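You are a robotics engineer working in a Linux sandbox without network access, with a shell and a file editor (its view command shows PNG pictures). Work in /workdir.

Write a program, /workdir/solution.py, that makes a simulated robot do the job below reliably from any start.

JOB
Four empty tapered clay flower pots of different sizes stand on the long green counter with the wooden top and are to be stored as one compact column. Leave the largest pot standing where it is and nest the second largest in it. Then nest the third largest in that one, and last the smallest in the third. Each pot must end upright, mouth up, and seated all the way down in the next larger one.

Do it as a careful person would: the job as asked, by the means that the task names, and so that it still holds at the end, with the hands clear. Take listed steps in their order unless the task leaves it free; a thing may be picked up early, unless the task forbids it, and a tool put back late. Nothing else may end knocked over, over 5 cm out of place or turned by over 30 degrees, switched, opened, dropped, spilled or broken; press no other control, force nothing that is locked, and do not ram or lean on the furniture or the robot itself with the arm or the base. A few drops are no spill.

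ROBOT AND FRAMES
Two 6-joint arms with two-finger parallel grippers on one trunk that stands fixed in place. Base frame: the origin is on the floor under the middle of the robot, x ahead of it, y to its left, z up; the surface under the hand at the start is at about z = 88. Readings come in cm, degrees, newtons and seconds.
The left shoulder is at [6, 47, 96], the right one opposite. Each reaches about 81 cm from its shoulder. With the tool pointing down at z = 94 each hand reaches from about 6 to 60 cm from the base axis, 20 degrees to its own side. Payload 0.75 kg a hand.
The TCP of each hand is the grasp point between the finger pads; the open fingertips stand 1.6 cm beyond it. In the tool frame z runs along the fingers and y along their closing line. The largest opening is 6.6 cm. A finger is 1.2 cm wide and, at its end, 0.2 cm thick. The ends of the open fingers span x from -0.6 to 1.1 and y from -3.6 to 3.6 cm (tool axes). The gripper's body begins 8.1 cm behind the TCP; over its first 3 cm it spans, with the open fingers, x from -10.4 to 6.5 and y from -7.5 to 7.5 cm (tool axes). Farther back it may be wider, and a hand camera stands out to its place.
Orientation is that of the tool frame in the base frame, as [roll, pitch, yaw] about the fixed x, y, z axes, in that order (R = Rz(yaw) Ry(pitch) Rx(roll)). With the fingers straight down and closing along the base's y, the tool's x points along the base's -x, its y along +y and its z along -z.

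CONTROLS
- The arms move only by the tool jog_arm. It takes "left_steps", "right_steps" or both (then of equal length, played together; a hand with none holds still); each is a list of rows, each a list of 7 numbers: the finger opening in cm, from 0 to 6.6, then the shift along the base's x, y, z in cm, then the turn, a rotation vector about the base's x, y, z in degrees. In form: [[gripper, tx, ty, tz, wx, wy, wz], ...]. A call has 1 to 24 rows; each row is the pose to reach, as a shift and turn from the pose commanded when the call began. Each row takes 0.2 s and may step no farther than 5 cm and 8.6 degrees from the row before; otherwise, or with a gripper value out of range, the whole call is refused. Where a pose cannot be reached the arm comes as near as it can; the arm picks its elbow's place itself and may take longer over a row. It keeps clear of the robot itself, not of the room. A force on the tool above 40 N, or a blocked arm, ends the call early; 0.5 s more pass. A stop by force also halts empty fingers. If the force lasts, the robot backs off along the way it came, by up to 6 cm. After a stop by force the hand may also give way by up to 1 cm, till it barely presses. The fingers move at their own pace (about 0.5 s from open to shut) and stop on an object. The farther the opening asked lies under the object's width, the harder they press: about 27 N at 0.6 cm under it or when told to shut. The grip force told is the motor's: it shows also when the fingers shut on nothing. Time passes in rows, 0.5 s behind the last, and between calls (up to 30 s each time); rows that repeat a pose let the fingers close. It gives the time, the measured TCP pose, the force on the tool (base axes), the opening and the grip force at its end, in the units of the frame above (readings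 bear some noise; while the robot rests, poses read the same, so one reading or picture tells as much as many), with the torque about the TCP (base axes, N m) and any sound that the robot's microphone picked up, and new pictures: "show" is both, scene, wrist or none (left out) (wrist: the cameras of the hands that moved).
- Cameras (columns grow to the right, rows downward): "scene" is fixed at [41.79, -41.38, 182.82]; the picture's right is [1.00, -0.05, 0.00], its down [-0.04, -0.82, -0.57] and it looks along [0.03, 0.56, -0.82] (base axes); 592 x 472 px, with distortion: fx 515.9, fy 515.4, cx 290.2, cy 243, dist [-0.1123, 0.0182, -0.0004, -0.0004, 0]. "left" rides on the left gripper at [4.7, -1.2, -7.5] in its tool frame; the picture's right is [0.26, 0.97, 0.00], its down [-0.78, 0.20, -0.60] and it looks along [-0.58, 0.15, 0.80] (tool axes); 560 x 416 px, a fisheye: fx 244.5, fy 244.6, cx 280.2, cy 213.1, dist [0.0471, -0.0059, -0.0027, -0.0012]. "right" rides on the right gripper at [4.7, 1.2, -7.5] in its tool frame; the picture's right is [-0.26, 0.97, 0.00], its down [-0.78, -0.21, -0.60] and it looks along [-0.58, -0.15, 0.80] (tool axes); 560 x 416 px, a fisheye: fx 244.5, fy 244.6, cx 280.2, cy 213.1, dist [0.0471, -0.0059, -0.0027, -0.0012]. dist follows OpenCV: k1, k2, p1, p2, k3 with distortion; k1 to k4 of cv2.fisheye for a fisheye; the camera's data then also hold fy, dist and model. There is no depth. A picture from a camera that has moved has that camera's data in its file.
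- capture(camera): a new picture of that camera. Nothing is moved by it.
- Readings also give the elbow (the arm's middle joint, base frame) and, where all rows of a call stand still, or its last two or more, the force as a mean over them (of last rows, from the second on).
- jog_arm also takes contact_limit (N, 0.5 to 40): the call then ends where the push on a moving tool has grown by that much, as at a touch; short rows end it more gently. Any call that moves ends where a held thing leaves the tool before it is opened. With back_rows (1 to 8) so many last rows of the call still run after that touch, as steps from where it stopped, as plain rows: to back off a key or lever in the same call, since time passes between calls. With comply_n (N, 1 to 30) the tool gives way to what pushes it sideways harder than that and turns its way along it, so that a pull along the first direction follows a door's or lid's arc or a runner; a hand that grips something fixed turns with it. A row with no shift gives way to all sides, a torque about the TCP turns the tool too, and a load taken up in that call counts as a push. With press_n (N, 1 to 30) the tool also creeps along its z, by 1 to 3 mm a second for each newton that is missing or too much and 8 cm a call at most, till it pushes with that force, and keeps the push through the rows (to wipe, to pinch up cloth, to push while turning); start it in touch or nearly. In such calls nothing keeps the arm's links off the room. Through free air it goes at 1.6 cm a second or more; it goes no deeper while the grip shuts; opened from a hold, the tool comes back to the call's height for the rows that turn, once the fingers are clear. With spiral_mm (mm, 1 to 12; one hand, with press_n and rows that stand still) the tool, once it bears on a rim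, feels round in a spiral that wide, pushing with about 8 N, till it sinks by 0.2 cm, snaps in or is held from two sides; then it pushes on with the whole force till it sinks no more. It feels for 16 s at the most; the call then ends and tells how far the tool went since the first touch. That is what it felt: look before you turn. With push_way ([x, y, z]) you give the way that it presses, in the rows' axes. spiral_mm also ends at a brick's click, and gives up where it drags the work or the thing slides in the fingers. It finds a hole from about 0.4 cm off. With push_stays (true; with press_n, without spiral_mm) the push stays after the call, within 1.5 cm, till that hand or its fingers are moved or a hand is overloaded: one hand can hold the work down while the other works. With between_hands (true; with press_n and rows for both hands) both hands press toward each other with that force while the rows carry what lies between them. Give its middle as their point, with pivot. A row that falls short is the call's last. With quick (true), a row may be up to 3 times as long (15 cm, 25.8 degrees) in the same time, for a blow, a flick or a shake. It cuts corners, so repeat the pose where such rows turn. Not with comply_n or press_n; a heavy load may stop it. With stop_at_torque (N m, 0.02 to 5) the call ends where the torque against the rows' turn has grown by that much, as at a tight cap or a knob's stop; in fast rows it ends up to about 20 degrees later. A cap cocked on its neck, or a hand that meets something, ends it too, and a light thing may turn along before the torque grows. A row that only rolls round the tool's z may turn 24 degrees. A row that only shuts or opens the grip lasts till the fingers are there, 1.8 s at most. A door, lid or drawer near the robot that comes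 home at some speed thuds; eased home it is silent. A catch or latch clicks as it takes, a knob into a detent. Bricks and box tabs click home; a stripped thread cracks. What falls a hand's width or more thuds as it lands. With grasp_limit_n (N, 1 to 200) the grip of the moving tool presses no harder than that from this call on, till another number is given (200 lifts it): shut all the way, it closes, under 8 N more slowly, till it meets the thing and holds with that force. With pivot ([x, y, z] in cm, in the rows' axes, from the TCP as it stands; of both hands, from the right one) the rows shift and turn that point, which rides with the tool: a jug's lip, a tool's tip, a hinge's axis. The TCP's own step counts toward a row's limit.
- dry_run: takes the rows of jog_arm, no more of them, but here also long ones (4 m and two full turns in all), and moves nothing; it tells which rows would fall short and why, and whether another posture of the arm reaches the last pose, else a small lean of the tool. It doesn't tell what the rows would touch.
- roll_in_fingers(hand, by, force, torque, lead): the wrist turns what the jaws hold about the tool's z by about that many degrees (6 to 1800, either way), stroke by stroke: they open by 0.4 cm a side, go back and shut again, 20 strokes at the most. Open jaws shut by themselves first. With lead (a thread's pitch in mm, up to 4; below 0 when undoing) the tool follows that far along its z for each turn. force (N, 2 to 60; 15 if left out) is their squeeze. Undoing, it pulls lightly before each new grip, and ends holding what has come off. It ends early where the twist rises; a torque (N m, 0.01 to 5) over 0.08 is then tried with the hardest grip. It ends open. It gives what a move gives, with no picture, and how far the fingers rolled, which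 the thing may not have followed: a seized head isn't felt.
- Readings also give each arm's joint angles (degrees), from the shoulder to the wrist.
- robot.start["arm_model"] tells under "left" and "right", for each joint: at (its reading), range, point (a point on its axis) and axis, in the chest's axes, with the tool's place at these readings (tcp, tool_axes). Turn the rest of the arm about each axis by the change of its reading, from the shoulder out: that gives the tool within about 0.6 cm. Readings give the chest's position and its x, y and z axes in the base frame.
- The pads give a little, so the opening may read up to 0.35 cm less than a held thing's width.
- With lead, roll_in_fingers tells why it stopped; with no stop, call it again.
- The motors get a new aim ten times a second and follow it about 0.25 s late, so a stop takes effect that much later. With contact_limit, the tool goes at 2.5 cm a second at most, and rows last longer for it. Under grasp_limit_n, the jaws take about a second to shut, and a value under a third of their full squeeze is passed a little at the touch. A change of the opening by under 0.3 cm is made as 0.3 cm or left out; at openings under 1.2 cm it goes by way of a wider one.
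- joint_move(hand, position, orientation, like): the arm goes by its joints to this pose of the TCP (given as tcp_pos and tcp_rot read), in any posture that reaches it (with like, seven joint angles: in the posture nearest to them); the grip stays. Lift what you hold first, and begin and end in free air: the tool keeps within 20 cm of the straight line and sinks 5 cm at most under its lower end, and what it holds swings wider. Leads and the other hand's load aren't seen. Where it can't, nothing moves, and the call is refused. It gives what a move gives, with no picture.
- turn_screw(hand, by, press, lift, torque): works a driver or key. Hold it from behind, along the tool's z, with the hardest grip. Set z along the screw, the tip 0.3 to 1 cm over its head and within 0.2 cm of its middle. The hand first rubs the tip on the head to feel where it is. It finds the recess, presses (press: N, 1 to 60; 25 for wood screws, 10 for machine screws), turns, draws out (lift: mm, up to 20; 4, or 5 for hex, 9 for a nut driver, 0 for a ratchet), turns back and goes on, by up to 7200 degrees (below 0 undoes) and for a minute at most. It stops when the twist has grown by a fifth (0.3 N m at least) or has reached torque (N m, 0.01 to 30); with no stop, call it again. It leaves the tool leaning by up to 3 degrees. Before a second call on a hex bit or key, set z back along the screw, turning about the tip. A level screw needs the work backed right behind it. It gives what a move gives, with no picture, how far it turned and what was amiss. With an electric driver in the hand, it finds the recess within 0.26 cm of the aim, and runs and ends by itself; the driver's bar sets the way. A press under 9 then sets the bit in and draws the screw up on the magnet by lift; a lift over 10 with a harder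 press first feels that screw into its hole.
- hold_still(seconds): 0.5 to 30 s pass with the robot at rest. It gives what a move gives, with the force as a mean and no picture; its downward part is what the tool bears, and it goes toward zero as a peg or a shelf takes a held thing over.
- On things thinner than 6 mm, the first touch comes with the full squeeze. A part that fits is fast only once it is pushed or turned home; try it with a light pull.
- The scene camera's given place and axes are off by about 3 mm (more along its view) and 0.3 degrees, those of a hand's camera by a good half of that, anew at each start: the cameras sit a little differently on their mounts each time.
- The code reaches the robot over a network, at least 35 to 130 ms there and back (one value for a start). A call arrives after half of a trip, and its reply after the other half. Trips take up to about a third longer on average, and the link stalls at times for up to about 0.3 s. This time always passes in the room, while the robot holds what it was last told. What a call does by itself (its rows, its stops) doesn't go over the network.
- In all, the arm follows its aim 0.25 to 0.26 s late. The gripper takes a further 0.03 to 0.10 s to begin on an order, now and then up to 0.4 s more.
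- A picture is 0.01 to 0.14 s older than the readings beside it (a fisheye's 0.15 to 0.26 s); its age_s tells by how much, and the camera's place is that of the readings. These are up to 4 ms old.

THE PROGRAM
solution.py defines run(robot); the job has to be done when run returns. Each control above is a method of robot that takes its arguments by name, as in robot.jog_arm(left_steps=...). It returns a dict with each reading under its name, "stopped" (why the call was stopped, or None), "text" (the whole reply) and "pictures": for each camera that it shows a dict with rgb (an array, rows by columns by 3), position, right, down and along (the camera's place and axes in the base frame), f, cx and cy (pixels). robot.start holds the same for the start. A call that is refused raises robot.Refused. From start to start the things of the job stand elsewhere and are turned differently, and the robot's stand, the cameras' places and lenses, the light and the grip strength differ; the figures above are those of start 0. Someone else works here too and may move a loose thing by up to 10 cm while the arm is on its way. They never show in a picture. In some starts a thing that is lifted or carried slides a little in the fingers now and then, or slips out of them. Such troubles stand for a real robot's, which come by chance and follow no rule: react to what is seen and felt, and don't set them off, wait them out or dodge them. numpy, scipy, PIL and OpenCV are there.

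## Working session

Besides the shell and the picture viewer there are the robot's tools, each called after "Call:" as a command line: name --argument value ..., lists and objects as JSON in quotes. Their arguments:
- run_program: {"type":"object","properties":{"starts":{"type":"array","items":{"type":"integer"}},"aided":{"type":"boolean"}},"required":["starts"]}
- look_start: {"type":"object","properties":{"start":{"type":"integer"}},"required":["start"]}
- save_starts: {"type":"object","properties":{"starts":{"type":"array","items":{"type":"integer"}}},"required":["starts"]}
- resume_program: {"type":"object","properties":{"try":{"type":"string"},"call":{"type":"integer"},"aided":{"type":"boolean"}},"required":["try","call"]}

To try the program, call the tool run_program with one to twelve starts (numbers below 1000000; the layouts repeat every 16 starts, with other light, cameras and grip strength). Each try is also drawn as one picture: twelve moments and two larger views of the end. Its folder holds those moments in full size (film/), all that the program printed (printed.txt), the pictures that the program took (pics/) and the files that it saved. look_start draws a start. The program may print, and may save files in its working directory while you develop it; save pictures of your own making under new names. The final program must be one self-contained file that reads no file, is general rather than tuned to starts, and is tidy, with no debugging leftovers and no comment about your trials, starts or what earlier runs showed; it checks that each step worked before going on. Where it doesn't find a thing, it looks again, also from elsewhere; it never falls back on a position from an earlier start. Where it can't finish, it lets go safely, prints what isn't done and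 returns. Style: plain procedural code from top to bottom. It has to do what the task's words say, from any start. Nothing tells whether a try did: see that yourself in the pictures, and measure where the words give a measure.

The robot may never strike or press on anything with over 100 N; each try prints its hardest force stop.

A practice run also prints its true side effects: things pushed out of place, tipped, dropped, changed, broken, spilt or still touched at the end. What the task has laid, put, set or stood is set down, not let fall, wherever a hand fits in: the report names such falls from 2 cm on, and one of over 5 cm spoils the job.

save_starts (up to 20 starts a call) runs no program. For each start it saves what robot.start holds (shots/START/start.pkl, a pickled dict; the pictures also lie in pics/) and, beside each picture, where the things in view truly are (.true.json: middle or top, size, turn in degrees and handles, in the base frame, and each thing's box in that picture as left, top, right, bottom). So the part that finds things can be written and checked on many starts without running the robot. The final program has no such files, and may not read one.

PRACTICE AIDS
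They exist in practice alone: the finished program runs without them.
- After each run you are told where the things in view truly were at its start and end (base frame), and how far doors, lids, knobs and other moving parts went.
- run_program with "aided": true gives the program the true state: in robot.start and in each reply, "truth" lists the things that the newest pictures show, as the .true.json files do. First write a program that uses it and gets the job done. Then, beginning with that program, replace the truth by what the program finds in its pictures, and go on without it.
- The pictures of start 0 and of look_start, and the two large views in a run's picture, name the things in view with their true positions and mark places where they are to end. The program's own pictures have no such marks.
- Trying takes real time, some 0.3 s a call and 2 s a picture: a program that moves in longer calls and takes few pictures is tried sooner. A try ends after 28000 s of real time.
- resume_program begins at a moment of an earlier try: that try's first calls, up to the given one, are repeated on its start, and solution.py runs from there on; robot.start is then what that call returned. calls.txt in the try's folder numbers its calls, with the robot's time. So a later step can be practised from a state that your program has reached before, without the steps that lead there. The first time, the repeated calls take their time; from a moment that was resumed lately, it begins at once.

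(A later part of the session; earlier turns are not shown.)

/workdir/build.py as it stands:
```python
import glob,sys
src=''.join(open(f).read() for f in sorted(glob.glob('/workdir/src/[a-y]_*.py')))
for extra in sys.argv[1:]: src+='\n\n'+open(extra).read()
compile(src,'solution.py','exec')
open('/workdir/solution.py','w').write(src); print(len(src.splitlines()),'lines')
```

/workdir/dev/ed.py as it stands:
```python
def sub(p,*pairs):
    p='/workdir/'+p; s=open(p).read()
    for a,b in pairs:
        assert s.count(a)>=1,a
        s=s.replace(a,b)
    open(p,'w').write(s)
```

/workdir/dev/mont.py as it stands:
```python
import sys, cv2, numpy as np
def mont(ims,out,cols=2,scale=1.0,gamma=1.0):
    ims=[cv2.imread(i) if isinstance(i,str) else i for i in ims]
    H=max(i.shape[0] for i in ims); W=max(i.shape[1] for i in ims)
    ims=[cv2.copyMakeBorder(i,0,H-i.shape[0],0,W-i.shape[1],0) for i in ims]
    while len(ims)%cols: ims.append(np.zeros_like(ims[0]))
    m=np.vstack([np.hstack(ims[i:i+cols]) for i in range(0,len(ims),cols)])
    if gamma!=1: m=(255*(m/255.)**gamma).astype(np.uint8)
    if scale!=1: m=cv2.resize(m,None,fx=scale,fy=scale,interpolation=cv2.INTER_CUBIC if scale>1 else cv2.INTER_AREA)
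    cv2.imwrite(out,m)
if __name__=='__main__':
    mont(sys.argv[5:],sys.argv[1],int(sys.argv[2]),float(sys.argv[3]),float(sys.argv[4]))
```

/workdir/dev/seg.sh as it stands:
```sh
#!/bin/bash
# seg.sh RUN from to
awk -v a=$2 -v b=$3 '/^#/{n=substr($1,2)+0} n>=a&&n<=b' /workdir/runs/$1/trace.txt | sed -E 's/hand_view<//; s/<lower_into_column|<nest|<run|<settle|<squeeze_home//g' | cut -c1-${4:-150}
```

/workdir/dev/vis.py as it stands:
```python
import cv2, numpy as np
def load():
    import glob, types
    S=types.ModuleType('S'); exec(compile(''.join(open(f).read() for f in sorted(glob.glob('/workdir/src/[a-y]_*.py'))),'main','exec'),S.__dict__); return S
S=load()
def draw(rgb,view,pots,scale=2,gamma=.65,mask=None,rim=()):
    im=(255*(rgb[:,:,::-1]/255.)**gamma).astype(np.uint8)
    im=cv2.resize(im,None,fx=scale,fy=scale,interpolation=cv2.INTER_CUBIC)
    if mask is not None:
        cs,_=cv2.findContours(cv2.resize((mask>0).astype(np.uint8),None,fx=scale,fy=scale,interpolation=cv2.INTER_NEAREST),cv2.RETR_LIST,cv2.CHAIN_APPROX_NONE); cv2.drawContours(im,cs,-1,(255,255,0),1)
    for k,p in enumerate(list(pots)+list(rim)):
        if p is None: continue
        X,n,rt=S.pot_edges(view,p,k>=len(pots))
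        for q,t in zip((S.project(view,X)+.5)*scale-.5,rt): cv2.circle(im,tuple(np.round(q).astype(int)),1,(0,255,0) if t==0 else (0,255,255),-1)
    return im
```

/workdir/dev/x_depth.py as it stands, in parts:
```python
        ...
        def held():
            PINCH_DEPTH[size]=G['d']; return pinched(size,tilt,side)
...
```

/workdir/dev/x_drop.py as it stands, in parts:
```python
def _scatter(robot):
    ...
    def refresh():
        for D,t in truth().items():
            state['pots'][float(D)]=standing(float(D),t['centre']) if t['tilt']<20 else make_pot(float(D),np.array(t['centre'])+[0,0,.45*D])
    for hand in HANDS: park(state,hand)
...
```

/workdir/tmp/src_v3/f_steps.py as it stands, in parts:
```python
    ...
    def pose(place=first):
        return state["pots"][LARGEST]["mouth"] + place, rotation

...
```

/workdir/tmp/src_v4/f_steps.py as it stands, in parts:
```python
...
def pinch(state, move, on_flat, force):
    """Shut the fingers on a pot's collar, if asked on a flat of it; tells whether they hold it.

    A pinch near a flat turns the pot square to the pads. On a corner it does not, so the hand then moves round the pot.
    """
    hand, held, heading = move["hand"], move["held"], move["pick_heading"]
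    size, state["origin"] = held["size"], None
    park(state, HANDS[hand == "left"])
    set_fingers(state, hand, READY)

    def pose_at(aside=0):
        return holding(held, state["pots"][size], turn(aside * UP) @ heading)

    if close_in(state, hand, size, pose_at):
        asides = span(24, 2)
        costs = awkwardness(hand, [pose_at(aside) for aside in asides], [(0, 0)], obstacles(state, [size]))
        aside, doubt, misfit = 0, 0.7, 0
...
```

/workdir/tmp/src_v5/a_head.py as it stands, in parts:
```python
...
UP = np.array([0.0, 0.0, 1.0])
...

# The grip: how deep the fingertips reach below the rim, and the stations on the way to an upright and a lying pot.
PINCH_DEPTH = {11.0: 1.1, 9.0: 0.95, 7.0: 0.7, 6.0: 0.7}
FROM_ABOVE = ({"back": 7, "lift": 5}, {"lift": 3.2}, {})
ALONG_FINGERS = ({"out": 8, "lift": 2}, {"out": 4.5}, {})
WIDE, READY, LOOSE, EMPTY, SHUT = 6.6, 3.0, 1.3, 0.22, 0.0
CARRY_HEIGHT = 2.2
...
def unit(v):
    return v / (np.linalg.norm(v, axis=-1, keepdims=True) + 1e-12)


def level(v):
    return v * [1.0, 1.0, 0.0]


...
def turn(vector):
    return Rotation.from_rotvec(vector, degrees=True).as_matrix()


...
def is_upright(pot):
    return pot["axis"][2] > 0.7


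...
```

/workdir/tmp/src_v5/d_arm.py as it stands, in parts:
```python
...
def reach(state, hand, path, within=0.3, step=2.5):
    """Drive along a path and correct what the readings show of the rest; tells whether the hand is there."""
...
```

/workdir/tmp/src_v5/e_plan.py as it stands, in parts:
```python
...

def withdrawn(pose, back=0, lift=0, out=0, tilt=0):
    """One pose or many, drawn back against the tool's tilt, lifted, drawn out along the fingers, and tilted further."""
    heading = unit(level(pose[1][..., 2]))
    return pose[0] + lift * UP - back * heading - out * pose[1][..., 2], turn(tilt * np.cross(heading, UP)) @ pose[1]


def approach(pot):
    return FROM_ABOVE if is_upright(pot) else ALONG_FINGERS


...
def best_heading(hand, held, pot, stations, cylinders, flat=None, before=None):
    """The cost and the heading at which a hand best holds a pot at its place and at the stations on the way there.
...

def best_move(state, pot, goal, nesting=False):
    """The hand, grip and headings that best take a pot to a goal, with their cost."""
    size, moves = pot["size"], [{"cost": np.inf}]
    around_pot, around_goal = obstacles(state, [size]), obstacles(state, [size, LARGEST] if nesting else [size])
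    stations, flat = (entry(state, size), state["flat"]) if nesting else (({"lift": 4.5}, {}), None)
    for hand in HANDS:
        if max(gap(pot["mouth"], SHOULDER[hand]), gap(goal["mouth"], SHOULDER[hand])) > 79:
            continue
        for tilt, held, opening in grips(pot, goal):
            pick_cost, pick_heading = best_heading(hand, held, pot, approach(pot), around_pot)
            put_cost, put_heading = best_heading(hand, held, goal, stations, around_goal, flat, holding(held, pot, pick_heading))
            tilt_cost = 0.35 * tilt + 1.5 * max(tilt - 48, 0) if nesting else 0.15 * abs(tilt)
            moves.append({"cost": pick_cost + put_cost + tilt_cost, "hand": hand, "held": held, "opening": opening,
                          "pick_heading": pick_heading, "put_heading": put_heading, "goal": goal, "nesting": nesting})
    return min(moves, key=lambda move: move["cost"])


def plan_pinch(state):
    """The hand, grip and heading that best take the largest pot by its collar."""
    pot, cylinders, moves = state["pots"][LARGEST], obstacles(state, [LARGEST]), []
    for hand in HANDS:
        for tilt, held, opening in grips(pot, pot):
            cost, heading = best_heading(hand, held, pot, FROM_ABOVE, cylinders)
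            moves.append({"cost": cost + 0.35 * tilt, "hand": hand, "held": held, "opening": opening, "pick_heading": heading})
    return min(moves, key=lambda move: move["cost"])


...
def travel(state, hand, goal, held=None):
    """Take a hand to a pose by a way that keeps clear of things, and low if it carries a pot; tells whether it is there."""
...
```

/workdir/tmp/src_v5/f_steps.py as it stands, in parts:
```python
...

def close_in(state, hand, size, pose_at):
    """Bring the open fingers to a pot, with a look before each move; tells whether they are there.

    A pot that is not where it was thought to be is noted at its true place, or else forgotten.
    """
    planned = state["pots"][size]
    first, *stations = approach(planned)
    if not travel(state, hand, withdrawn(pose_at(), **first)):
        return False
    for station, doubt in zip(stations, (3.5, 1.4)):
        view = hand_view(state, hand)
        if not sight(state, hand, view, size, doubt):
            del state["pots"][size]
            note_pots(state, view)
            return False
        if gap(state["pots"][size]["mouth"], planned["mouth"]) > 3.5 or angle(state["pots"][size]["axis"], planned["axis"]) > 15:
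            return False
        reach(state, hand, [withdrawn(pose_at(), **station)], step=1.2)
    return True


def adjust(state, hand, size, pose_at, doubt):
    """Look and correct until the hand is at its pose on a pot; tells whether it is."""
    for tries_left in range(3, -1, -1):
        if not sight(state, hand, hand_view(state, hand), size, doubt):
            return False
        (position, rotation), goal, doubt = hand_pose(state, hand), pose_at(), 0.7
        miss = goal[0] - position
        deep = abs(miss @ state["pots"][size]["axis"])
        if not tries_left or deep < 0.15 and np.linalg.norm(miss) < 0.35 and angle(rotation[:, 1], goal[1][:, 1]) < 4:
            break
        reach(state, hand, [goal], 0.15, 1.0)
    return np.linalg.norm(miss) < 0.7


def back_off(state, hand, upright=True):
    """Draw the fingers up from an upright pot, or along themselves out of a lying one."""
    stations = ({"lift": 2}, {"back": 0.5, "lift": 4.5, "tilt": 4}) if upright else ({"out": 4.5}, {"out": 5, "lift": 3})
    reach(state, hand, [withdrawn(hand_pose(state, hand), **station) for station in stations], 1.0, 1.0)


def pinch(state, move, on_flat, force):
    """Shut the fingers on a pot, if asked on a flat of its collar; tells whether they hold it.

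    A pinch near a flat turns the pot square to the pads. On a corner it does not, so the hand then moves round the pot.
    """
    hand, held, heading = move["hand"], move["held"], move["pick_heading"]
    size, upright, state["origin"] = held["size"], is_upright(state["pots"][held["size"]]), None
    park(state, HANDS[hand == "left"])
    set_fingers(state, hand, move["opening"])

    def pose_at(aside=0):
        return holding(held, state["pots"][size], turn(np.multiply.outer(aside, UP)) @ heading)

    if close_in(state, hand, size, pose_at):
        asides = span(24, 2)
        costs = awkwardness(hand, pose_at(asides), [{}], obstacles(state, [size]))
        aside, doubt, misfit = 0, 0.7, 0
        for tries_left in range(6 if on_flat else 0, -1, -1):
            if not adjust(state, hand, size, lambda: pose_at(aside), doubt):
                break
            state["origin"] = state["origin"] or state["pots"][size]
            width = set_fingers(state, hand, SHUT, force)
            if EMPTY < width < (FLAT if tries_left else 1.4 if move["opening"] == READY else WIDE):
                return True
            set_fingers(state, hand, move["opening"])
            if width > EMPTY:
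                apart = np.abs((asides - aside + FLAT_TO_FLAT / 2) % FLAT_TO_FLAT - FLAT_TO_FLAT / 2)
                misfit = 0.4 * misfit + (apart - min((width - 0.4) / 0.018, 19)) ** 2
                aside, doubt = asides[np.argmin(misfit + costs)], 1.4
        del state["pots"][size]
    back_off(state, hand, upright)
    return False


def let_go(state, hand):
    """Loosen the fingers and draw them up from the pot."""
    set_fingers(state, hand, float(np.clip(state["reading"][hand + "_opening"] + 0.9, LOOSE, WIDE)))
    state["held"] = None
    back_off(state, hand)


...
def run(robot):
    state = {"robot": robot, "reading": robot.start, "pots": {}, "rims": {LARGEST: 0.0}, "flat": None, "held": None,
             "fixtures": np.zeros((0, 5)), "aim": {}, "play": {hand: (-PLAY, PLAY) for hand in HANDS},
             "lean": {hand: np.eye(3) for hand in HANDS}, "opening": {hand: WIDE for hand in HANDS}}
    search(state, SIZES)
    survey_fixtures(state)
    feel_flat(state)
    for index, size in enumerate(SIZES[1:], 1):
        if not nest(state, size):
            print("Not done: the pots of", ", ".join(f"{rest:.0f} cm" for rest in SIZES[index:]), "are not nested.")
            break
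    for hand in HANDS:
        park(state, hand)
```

```bash
cd /workdir; cat dev/lg.py | head -30; python dev/lg.py x0.9 c3 027_start13 342 350 356; bash dev/seg.sh 027_start13 176 186 220;  bash dev/seg.sh 027_start13 206 226 220
```

```text
import pickle,cv2,numpy as np,sys
from vis import S,draw
from mont import mont
def load(run):
    L=pickle.load(open(f'/workdir/runs/{run}/log.pkl','rb')); return L
def view(L,i):
    e=L[i]; shot=dict(e[2]); shot['rgb']=cv2.imdecode(shot['rgb'],1); v=S.make_view(shot,*e[3]); v['rgb']=shot['rgb']; v['truth']=e[4]; v['args']=e[3]; v['where']=e[5]; return v
def fits(L,i): return [e for e in L if e[0]=='fit' and e[1]==i]
def mask(v,e): return np.unpackbits(e[5])[:v['open'].size].reshape(v['open'].shape).astype(np.float32)
def show(v,F,label,scale=1.2):
    im=draw(v['rgb'],v,[f for f,r in F if not r],scale,rim=[f for f,r in F if r],mask=v['open'] if v['args'] else None)
    if v['args']: im=im[:int(340*scale),int(50*scale):int(510*scale)]
    im=im.copy(); cv2.putText(im,label,(5,18),0,.55,(255,255,255),2); return im
if __name__=='__main__':
    o=[]; sc=1.2; cols=3
    for a in sys.argv[1:]:
        if a.startswith('x'): sc=float(a[1:])
        elif a.startswith('c'): cols=int(a[1:])
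        elif '_' in a: L=load(a); run=a
        else:
            v=view(L,int(a)); F=fits(L,int(a))
            o.append(show(v,[(e[7],e[6]) for e in F],f"{run[4:]} {a} "+' '.join(f"{e[7]['size']:.0f}:{e[7]['match']:.2f}" for e in F),sc))
    mont(o,'/workdir/tmp/a.png',cols)
#177 view 323 check tcp [50.7 -16.6 99.5] open 0.38  11:[48.7 -14.2 92.9]t0y21 9:[48.7 -14.2 92.9]t0y21 7:[48.7 -14.2 95.3]t1y-159 6:[55.9 -22.2 90.4]t78y-95
     fit 11 sight<check at [48.86 -14.15 97.54] d [-0.12 -0.08 0.46] ax [0.5 0.7] m 0.96 n 59 0.1s
#177 finger_room: 0.00
#178 touch: miss [-0.1 0.0 0.1] F [-12 -8 -8] lower_into_column
#179 set_fingers: 1.3 f200 -> 1.27 lean [-0.7 -2.3 0.4] az 42
#183 view 333 look_into_column tcp [48.0 -14.9 106.8] open 2.98  11:[48.7 -14.2 92.9]t0y21 9:[48.7 -14.2 92.9]t0y21 7:[48.6 -14.2 92.6]t0y-159 6:[55.9 -22.2 90.4]t78y-95
     fit 11 look_into_column at [49.11 -14.09 97.41] d [0.24 0.05 0.17] ax [-0.2 -0.5] m 0.96 n 99 0.1s
#183 find_rim: [-1.20 0.82]
     fit 11 sight<look_into_column at [49.09 -14.08 97.41] d [0.22 0.05 0.18] ax [-0.4 -0.4] m 0.96 n 101 0.1s
#183 look_into_column: 7.0 -1.20 true [-0.1 0.0 -2.1] col [48.7 -14.2]y21 t0 dyaw 0
#183 settle: True
#183 nest: True
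#183 plan_move: 6.0 right t66 s1 o3.0 c42 h144>126 nest False goal [32.0 -14.0 93.4]
#206 view 378 scene_view<search   11:[48.7 -14.0 92.9]t0y24 9:[48.7 -14.0 92.9]t0y24 7:[48.7 -14.0 92.6]t0y-156 6:[56.8 -21.9 90.4]t78y-95
#206 find_pots: 11:[49.1 -14.7]1.09 6L151:[56.6 -22.0]0.73
#206 plan_move: 6.0 right t66 s-1 o3.0 c39 h73>96 nest False goal [32.0 -14.0 93.4]
#209 view 382 close_in<pinch tcp [50.7 -23.0 101.7] open 2.98  11:[48.7 -14.0 92.9]t0y24 9:[48.7 -14.0 92.9]t0y24 7:[48.7 -14.0 92.6]t0y-156 6:[56.8 -21.9 90.4]t78y-95
     fit 6 sight<close_in<pinch at [54.16 -20.29 90.38] d [-0.10 0.46 -0.60] ax [-47.5 30.1] m 0.83 n 54 0.1s
#212 view 388 close_in<pinch tcp [52.4 -20.8 96.4] open 2.98  11:[48.7 -14.0 92.9]t0y24 9:[48.7 -14.0 92.9]t0y24 7:[48.7 -14.0 92.6]t0y-156 6:[56.8 -21.9 90.4]t78y-95
     fit 6 sight<close_in<pinch at [54.29 -20.54 90.50] d [0.13 -0.24 0.12] ax [-47.0 30.8] m 0.69 n 62 0.1s
#213 close_in: True
#214 view 392 adjust<pinch tcp [55.2 -19.3 93.2] open 2.98  11:[48.7 -14.0 92.9]t0y24 9:[48.7 -14.0 92.9]t0y24 7:[48.7 -14.0 92.6]t0y-156 6:[56.9 -22.0 90.4]t78y-93
     fit 6 sight<adjust<pinch at [54.44 -20.88 90.63] d [0.15 -0.34 0.13] ax [-50.0 24.7] m 0.66 n 52 0.1s
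#217 view 398 adjust<pinch tcp [55.2 -19.8 93.1] open 2.98  11:[48.7 -14.0 92.9]t0y24 9:[48.7 -14.0 92.9]t0y24 7:[48.7 -14.0 92.6]t0y-156 6:[57.1 -22.4 90.4]t78y-83
     fit 6 sight<adjust<pinch at [54.40 -21.52 90.71] d [-0.04 -0.64 0.08] ax [-53.2 16.5] m 0.81 n 64 0.1s
#220 view 404 adjust<pinch tcp [55.0 -20.2 93.2] open 2.98  11:[48.7 -14.0 92.9]t0y24 9:[48.7 -14.0 92.9]t0y24 7:[48.7 -14.0 92.6]t0y-156 6:[57.2 -22.7 90.4]t78y-76
     fit 6 sight<adjust<pinch at [54.47 -22.03 90.68] d [0.07 -0.51 -0.03] ax [-54.7 11.0] m 0.84 n 63 0.1s
#222 view 408 adjust<pinch tcp [54.9 -20.8 93.2] open 2.98  11:[48.7 -14.0 92.9]t0y24 9:[48.7 -14.0 92.9]t0y24 7:[48.7 -14.0 92.6]t0y-156 6:[57.4 -22.9 90.4]t78y-72
     fit 6 sight<adjust<pinch at [54.51 -22.61 90.86] d [0.04 -0.58 0.19] ax [-55.0 5.4] m 0.81 n 60 0.1s
#223 set_fingers: 0.0 f200 -> 0.58 lean [-0.7 -1.8 0.4] az 155
#223 pinch: True
#225 view 413 pick tcp [55.1 -20.7 95.0] open 0.58  11:[48.7 -14.0 92.9]t0y24 9:[48.7 -14.0 92.9]t0y24 7:[48.7 -14.0 92.6]t0y-156 6:[57.7 -22.5 92.2]t74y-54
     fit 6 follow<pick at [55.02 -22.15 92.67] d [0.43 0.41 0.01] ax [-54.3 5.0] m 0.94 n 56 0.1s
#225 pick: True
```

View /workdir/tmp/a.png

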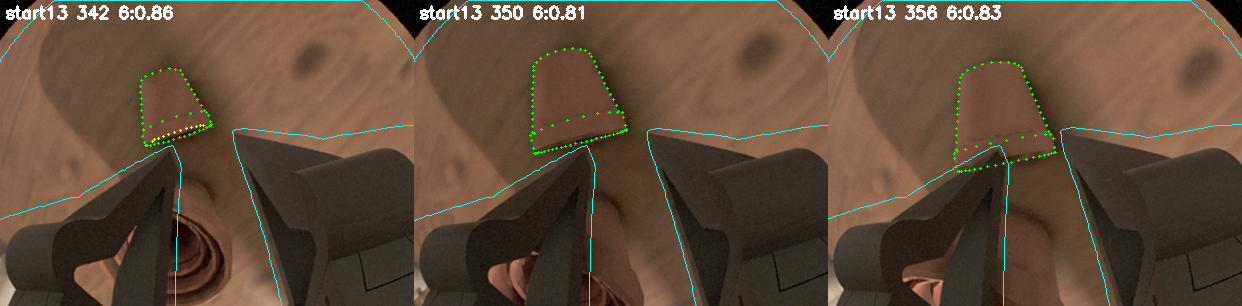

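```bash
cd /workdir; cat dev/ed.py; cat > tmp/e1.py <<'EOF'
import sys; sys.path.insert(0,'dev')
from ed import sub
sub('src/a_head.py','''# The grip: how deep the fingertips reach below the rim, and the stations on the way to an upright and a lying pot.
PINCH_DEPTH = {11.0: 1.1, 9.0: 0.95, 7.0: 0.7, 6.0: 0.7}
FROM_ABOVE = ({"back": 7, "lift": 5}, {"lift": 3.2}, {})
ALONG_FINGERS = ({"out": 8, "lift": 2}, {"out": 4.5}, {})
''','''# The grip: how deep the fingertips reach below the rim, the openings, and the forces.
PINCH_DEPTH = {11.0: 1.1, 9.0: 0.95, 7.0: 0.7, 6.0: 0.7}
''')
sub('src/e_plan.py','''def withdrawn(pose, back=0, lift=0, out=0, tilt=0):
    """One pose or many, drawn back against the tool's tilt, lifted, drawn out along the fingers, and tilted further."""
    heading = unit(level(pose[1][..., 2]))
    return pose[0] + lift * UP - back * heading - out * pose[1][..., 2], turn(tilt * np.cross(heading, UP)) @ pose[1]


def approach(pot):
    return FROM_ABOVE if is_upright(pot) else ALONG_FINGERS
''','''def withdrawn(pose, back=0, lift=0, out=0, shift=0, tilt=0):
    """One pose or many, drawn back against the tool's tilt, lifted, drawn out along the fingers, shifted and tilted further."""
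    heading = unit(level(pose[1][..., 2]))
    return pose[0] + shift + lift * UP - back * heading - out * pose[1][..., 2], turn(tilt * np.cross(heading, UP)) @ pose[1]


def approach(pot, opening):
    """The stations on the way to a grip: from above, onto the foot of a lying pot, or into its mouth."""
    if is_upright(pot):
        return {"back": 7, "lift": 5}, {"lift": 3.2}, {}
    if opening == WIDE:
        return {"out": 8, "lift": 2}, {"out": 4.5}, {}
    return {"out": 6.5, "lift": 2, "shift": 2.4 * pot["axis"]}, {"out": 1.5, "shift": 2.4 * pot["axis"]}, {}
''')
sub('src/e_plan.py','''best_heading(hand, held, pot, approach(pot), around_pot)''','''best_heading(hand, held, pot, approach(pot, opening), around_pot)''')
sub('src/e_plan.py','''            moves.append({"cost": pick_cost + put_cost + tilt_cost, "hand": hand,''','''            moves.append({"cost": pick_cost + put_cost + tilt_cost + distrust(state, hand, held), "hand": hand,''')
sub('src/e_plan.py','''best_heading(hand, held, pot, FROM_ABOVE, cylinders)
            moves.append({"cost": cost + 0.35 * tilt,''','''best_heading(hand, held, pot, approach(pot, opening), cylinders)
            moves.append({"cost": cost + 0.35 * tilt + distrust(state, hand, held),''')
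sub('src/e_plan.py','''def best_move(state''','''def distrust(state, hand, held):
    """A cost for a grip like those that have failed."""
    return 6 * sum(hand == move["hand"] and np.linalg.norm(held["mouth"] - move["held"]["mouth"]) < 1 for move in state["failed"])


def best_move(state''')
sub('src/f_steps.py','''def close_in(state, hand, size, pose_at):''','''def close_in(state, hand, size, pose_at, stations):''')
sub('src/f_steps.py','''    first, *stations = approach(planned)
    if not travel(state, hand, withdrawn(pose_at(), **first)):
        return False
    for station, doubt in zip(stations, (3.5, 1.4)):''','''    if not travel(state, hand, withdrawn(pose_at(), **stations[0])):
        return False
    for station, doubt in zip(stations[1:], (3.5, 1.4)):''')
sub('src/f_steps.py','''        reach(state, hand, [withdrawn(pose_at(), **station)], step=1.2)
    return True''','''        if not reach(state, hand, [withdrawn(pose_at(), **station)], step=1.2):
            return False
    return True''')
sub('src/f_steps.py','''        reach(state, hand, [goal], 0.15, 1.0)
    return''','''        if not reach(state, hand, [goal], 0.15, 1.0):
            return False
    return''')
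sub('src/f_steps.py','''def back_off(state, hand, upright=True):
    """Draw the fingers up from an upright pot, or along themselves out of a lying one."""
    stations = ({"lift": 2}, {"back": 0.5, "lift": 4.5, "tilt": 4}) if upright else ({"out": 4.5}, {"out": 5, "lift": 3})
    reach''','''def back_off(state, hand, stations):
    reach''')
sub('src/f_steps.py','''    size, upright, state["origin"] = held["size"], is_upright(state["pots"][held["size"]]), None
''','''    size, state["origin"] = held["size"], None
    stations = approach(state["pots"][size], move["opening"])
''')
sub('src/f_steps.py','''    if close_in(state, hand, size, pose_at):''','''    if close_in(state, hand, size, pose_at, stations):''')
sub('src/f_steps.py','''    back_off(state, hand, upright)
    return False''','''    state["failed"].append(move)
    back_off(state, hand, [stations[1], dict(stations[1], lift=4.5)])
    return False''')
sub('src/f_steps.py','''    state["held"] = None
    back_off(state, hand)''','''    state["held"] = None
    back_off(state, hand, [{"lift": 2}, {"back": 0.5, "lift": 4.5, "tilt": 4}])''')
sub('src/f_steps.py','''"flat": None, "held": None,''','''"flat": None, "held": None, "failed": [],''')
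EOF
python tmp/e1.py; sed -i 's/standing(/resting(/g' dev/x_drop.py; cat dev/x_drop.py; python build.py dev/x_debug.py; python -c "import solution"
```

```text
def sub(p,*pairs):
    p='/workdir/'+p; s=open(p).read()
    for a,b in pairs:
        assert s.count(a)>=1,a
        s=s.replace(a,b)
    open(p,'w').write(s)
def _scatter(robot):
    state = {"robot": robot, "reading": robot.start, "pots": {}, "rims": {LARGEST: 0.0}, "flat": None, "held": None,
             "fixtures": np.zeros((0, 5)), "aim": {}, "play": {hand: (-PLAY, PLAY) for hand in HANDS}, "lean": {hand: np.eye(3) for hand in HANDS}, "opening": {hand: WIDE for hand in HANDS}}
    dice=np.random.default_rng(int(robot.start['pictures']['scene']['rgb'].sum())%100000)
    def truth():
        T=[t for c in ('scene','left','right') for t in robot.capture(camera=c)['truth'] if t['name']=='clay pot']; o={}
        for t in T:
            if 'centre' in t: o[round(t['size'][0])]=t
        return o
    def refresh():
        for D,t in truth().items():
            state['pots'][float(D)]=resting(float(D),t['centre']) if t['tilt']<20 else make_pot(float(D),np.array(t['centre'])+[0,0,.45*D])
    for hand in HANDS: park(state,hand)
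    search(state,SIZES); survey_fixtures(state); park(state,'right'); refresh()
    for size in SIZES[1:]:
        for n in range(3):
            places=grid(np.arange(38,61,1.),np.arange(-24,14,1.),[COUNTER]); C=obstacles(state,[size])
            room=(np.linalg.norm(places[:,None,:2]-C[:,:2],axis=-1)-C[:,2]).min(1)-size/2
            places=places[room>min(5,room.max()-.5)]
            for k in range(8):
                goal=resting(size,places[dice.integers(len(places))]); h=dice.uniform(2,12); goal['mouth'][2]+=h
                move=best_move(state,state['pots'][size],goal,False)
                if move['cost']<40: break
            else: break
            if not pick(state,move): refresh(); continue
            hand=move['hand']; travel(state,hand,holding(state['held'],goal,move['put_heading']),state['held'])
            t0=[t for t in robot.capture(camera=hand)['truth'] if t['name']=='clay pot' and 'centre' in t and round(t['size'][0])==size][0]
            set_fingers(state,hand,0.9); let_go(state,hand); park(state,hand); t=truth().get(round(size)); refresh()
            if t is None: print(size,'gone'); break
            print(f"{size:.0f} h{t0['centre'][2]-88-.45*size:.0f} t{t['tilt']} d{gap(np.array(t['centre']),np.array(t0['centre'])):.0f}",end='; ')
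            if t['tilt']>20: break
    print('calls',robot.n)
    scene_view(state)
    for st in [("right", [30, -25, 118], [1, 0.4, 0], 10), ("left", [30, 15, 118], [1, -0.5, 0], 10),("right", [42, -28, 114], [1, 0, 0], 20)]: look_from(state,*st)
run=_scatter
1247 linesTraceback (most recent call last):
  File "/workdir/tmp/e1.py", line 3, in <module>
    sub('src/a_head.py','''# The grip: how deep the fingertips reach below the rim, and the stations on the way to an upright and a lying pot.
    ~~~^^^^^^^^^^^^^^^^^^^^^^^^^^^^^^^^^^^^^^^^^^^^^^^^^^^^^^^^^^^^^^^^^^^^^^^^^^^^^^^^^^^^^^^^^^^^^^^^^^^^^^^^^^^^^^^^^^^^^^^^^^^^^^^^^^^^^^^
    PINCH_DEPTH = {11.0: 1.1, 9.0: 0.95, 7.0: 0.7, 6.0: 0.7}
    ^^^^^^^^^^^^^^^^^^^^^^^^^^^^^^^^^^^^^^^^^^^^^^^^^^^^^^^^
    ...<3 lines>...
    PINCH_DEPTH = {11.0: 1.1, 9.0: 0.95, 7.0: 0.7, 6.0: 0.7}
    ^^^^^^^^^^^^^^^^^^^^^^^^^^^^^^^^^^^^^^^^^^^^^^^^^^^^^^^^
    ''')
    ^^^^
  File "/workdir/dev/ed.py", line 3, in sub
    for a,b in pairs:
        ^^^
ValueError: too many values to unpack (expected 2)
```

```bash
cd /workdir; cat >> dev/ed.py <<'EOF'
def rep(p,a,b): sub(p,(a,b))
EOF
sed -i 's/^from ed import sub/from ed import rep as sub/' tmp/e1.py; python tmp/e1.py; sed -i 's/"held": None,/"held": None, "failed": [],/' dev/x_drop.py; python build.py dev/x_debug.py; python -c "import solution"; echo; grep -h "reach: failed" runs/01[5-9]*/trace.txt runs/02*/trace.txt | sed -E 's/^#[0-9]+ //' | awk '{print $NF}' | sort | uniq -c; grep -B1 "reach: failed.*\(close_in\|adjust\)" runs/01[5-9]*/trace.txt runs/02[0-6]*/trace.txt | cut -c1-170
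```

```text
1256 lines

      5 adjust<pinch<pick
      1 close_in<pinch<pick
      1 lower_into_column<nest<run
      4 travel<lower_into_column<nest
runs/016_start0/trace.txt-     fit 6 sight<adjust<pinch at [45.71 -13.16 93.04] d [0.19 -0.50 -0.01] ax [-0.0 -0.2] m 0.97 n 65 0.1s
runs/016_start0/trace.txt:#176 reach: failed miss [0.1 -0.0 -0.7] adjust<pinch<pick
--
runs/016_start0/trace.txt-#182 STOP stopped in row 4 (left hand): the force on the tool passed its limit at 40 N (the readings are from after the stop); the commanded pos
runs/016_start0/trace.txt:#182 reach: failed miss [-0.0 0.0 -0.1] adjust<pinch<pick
```

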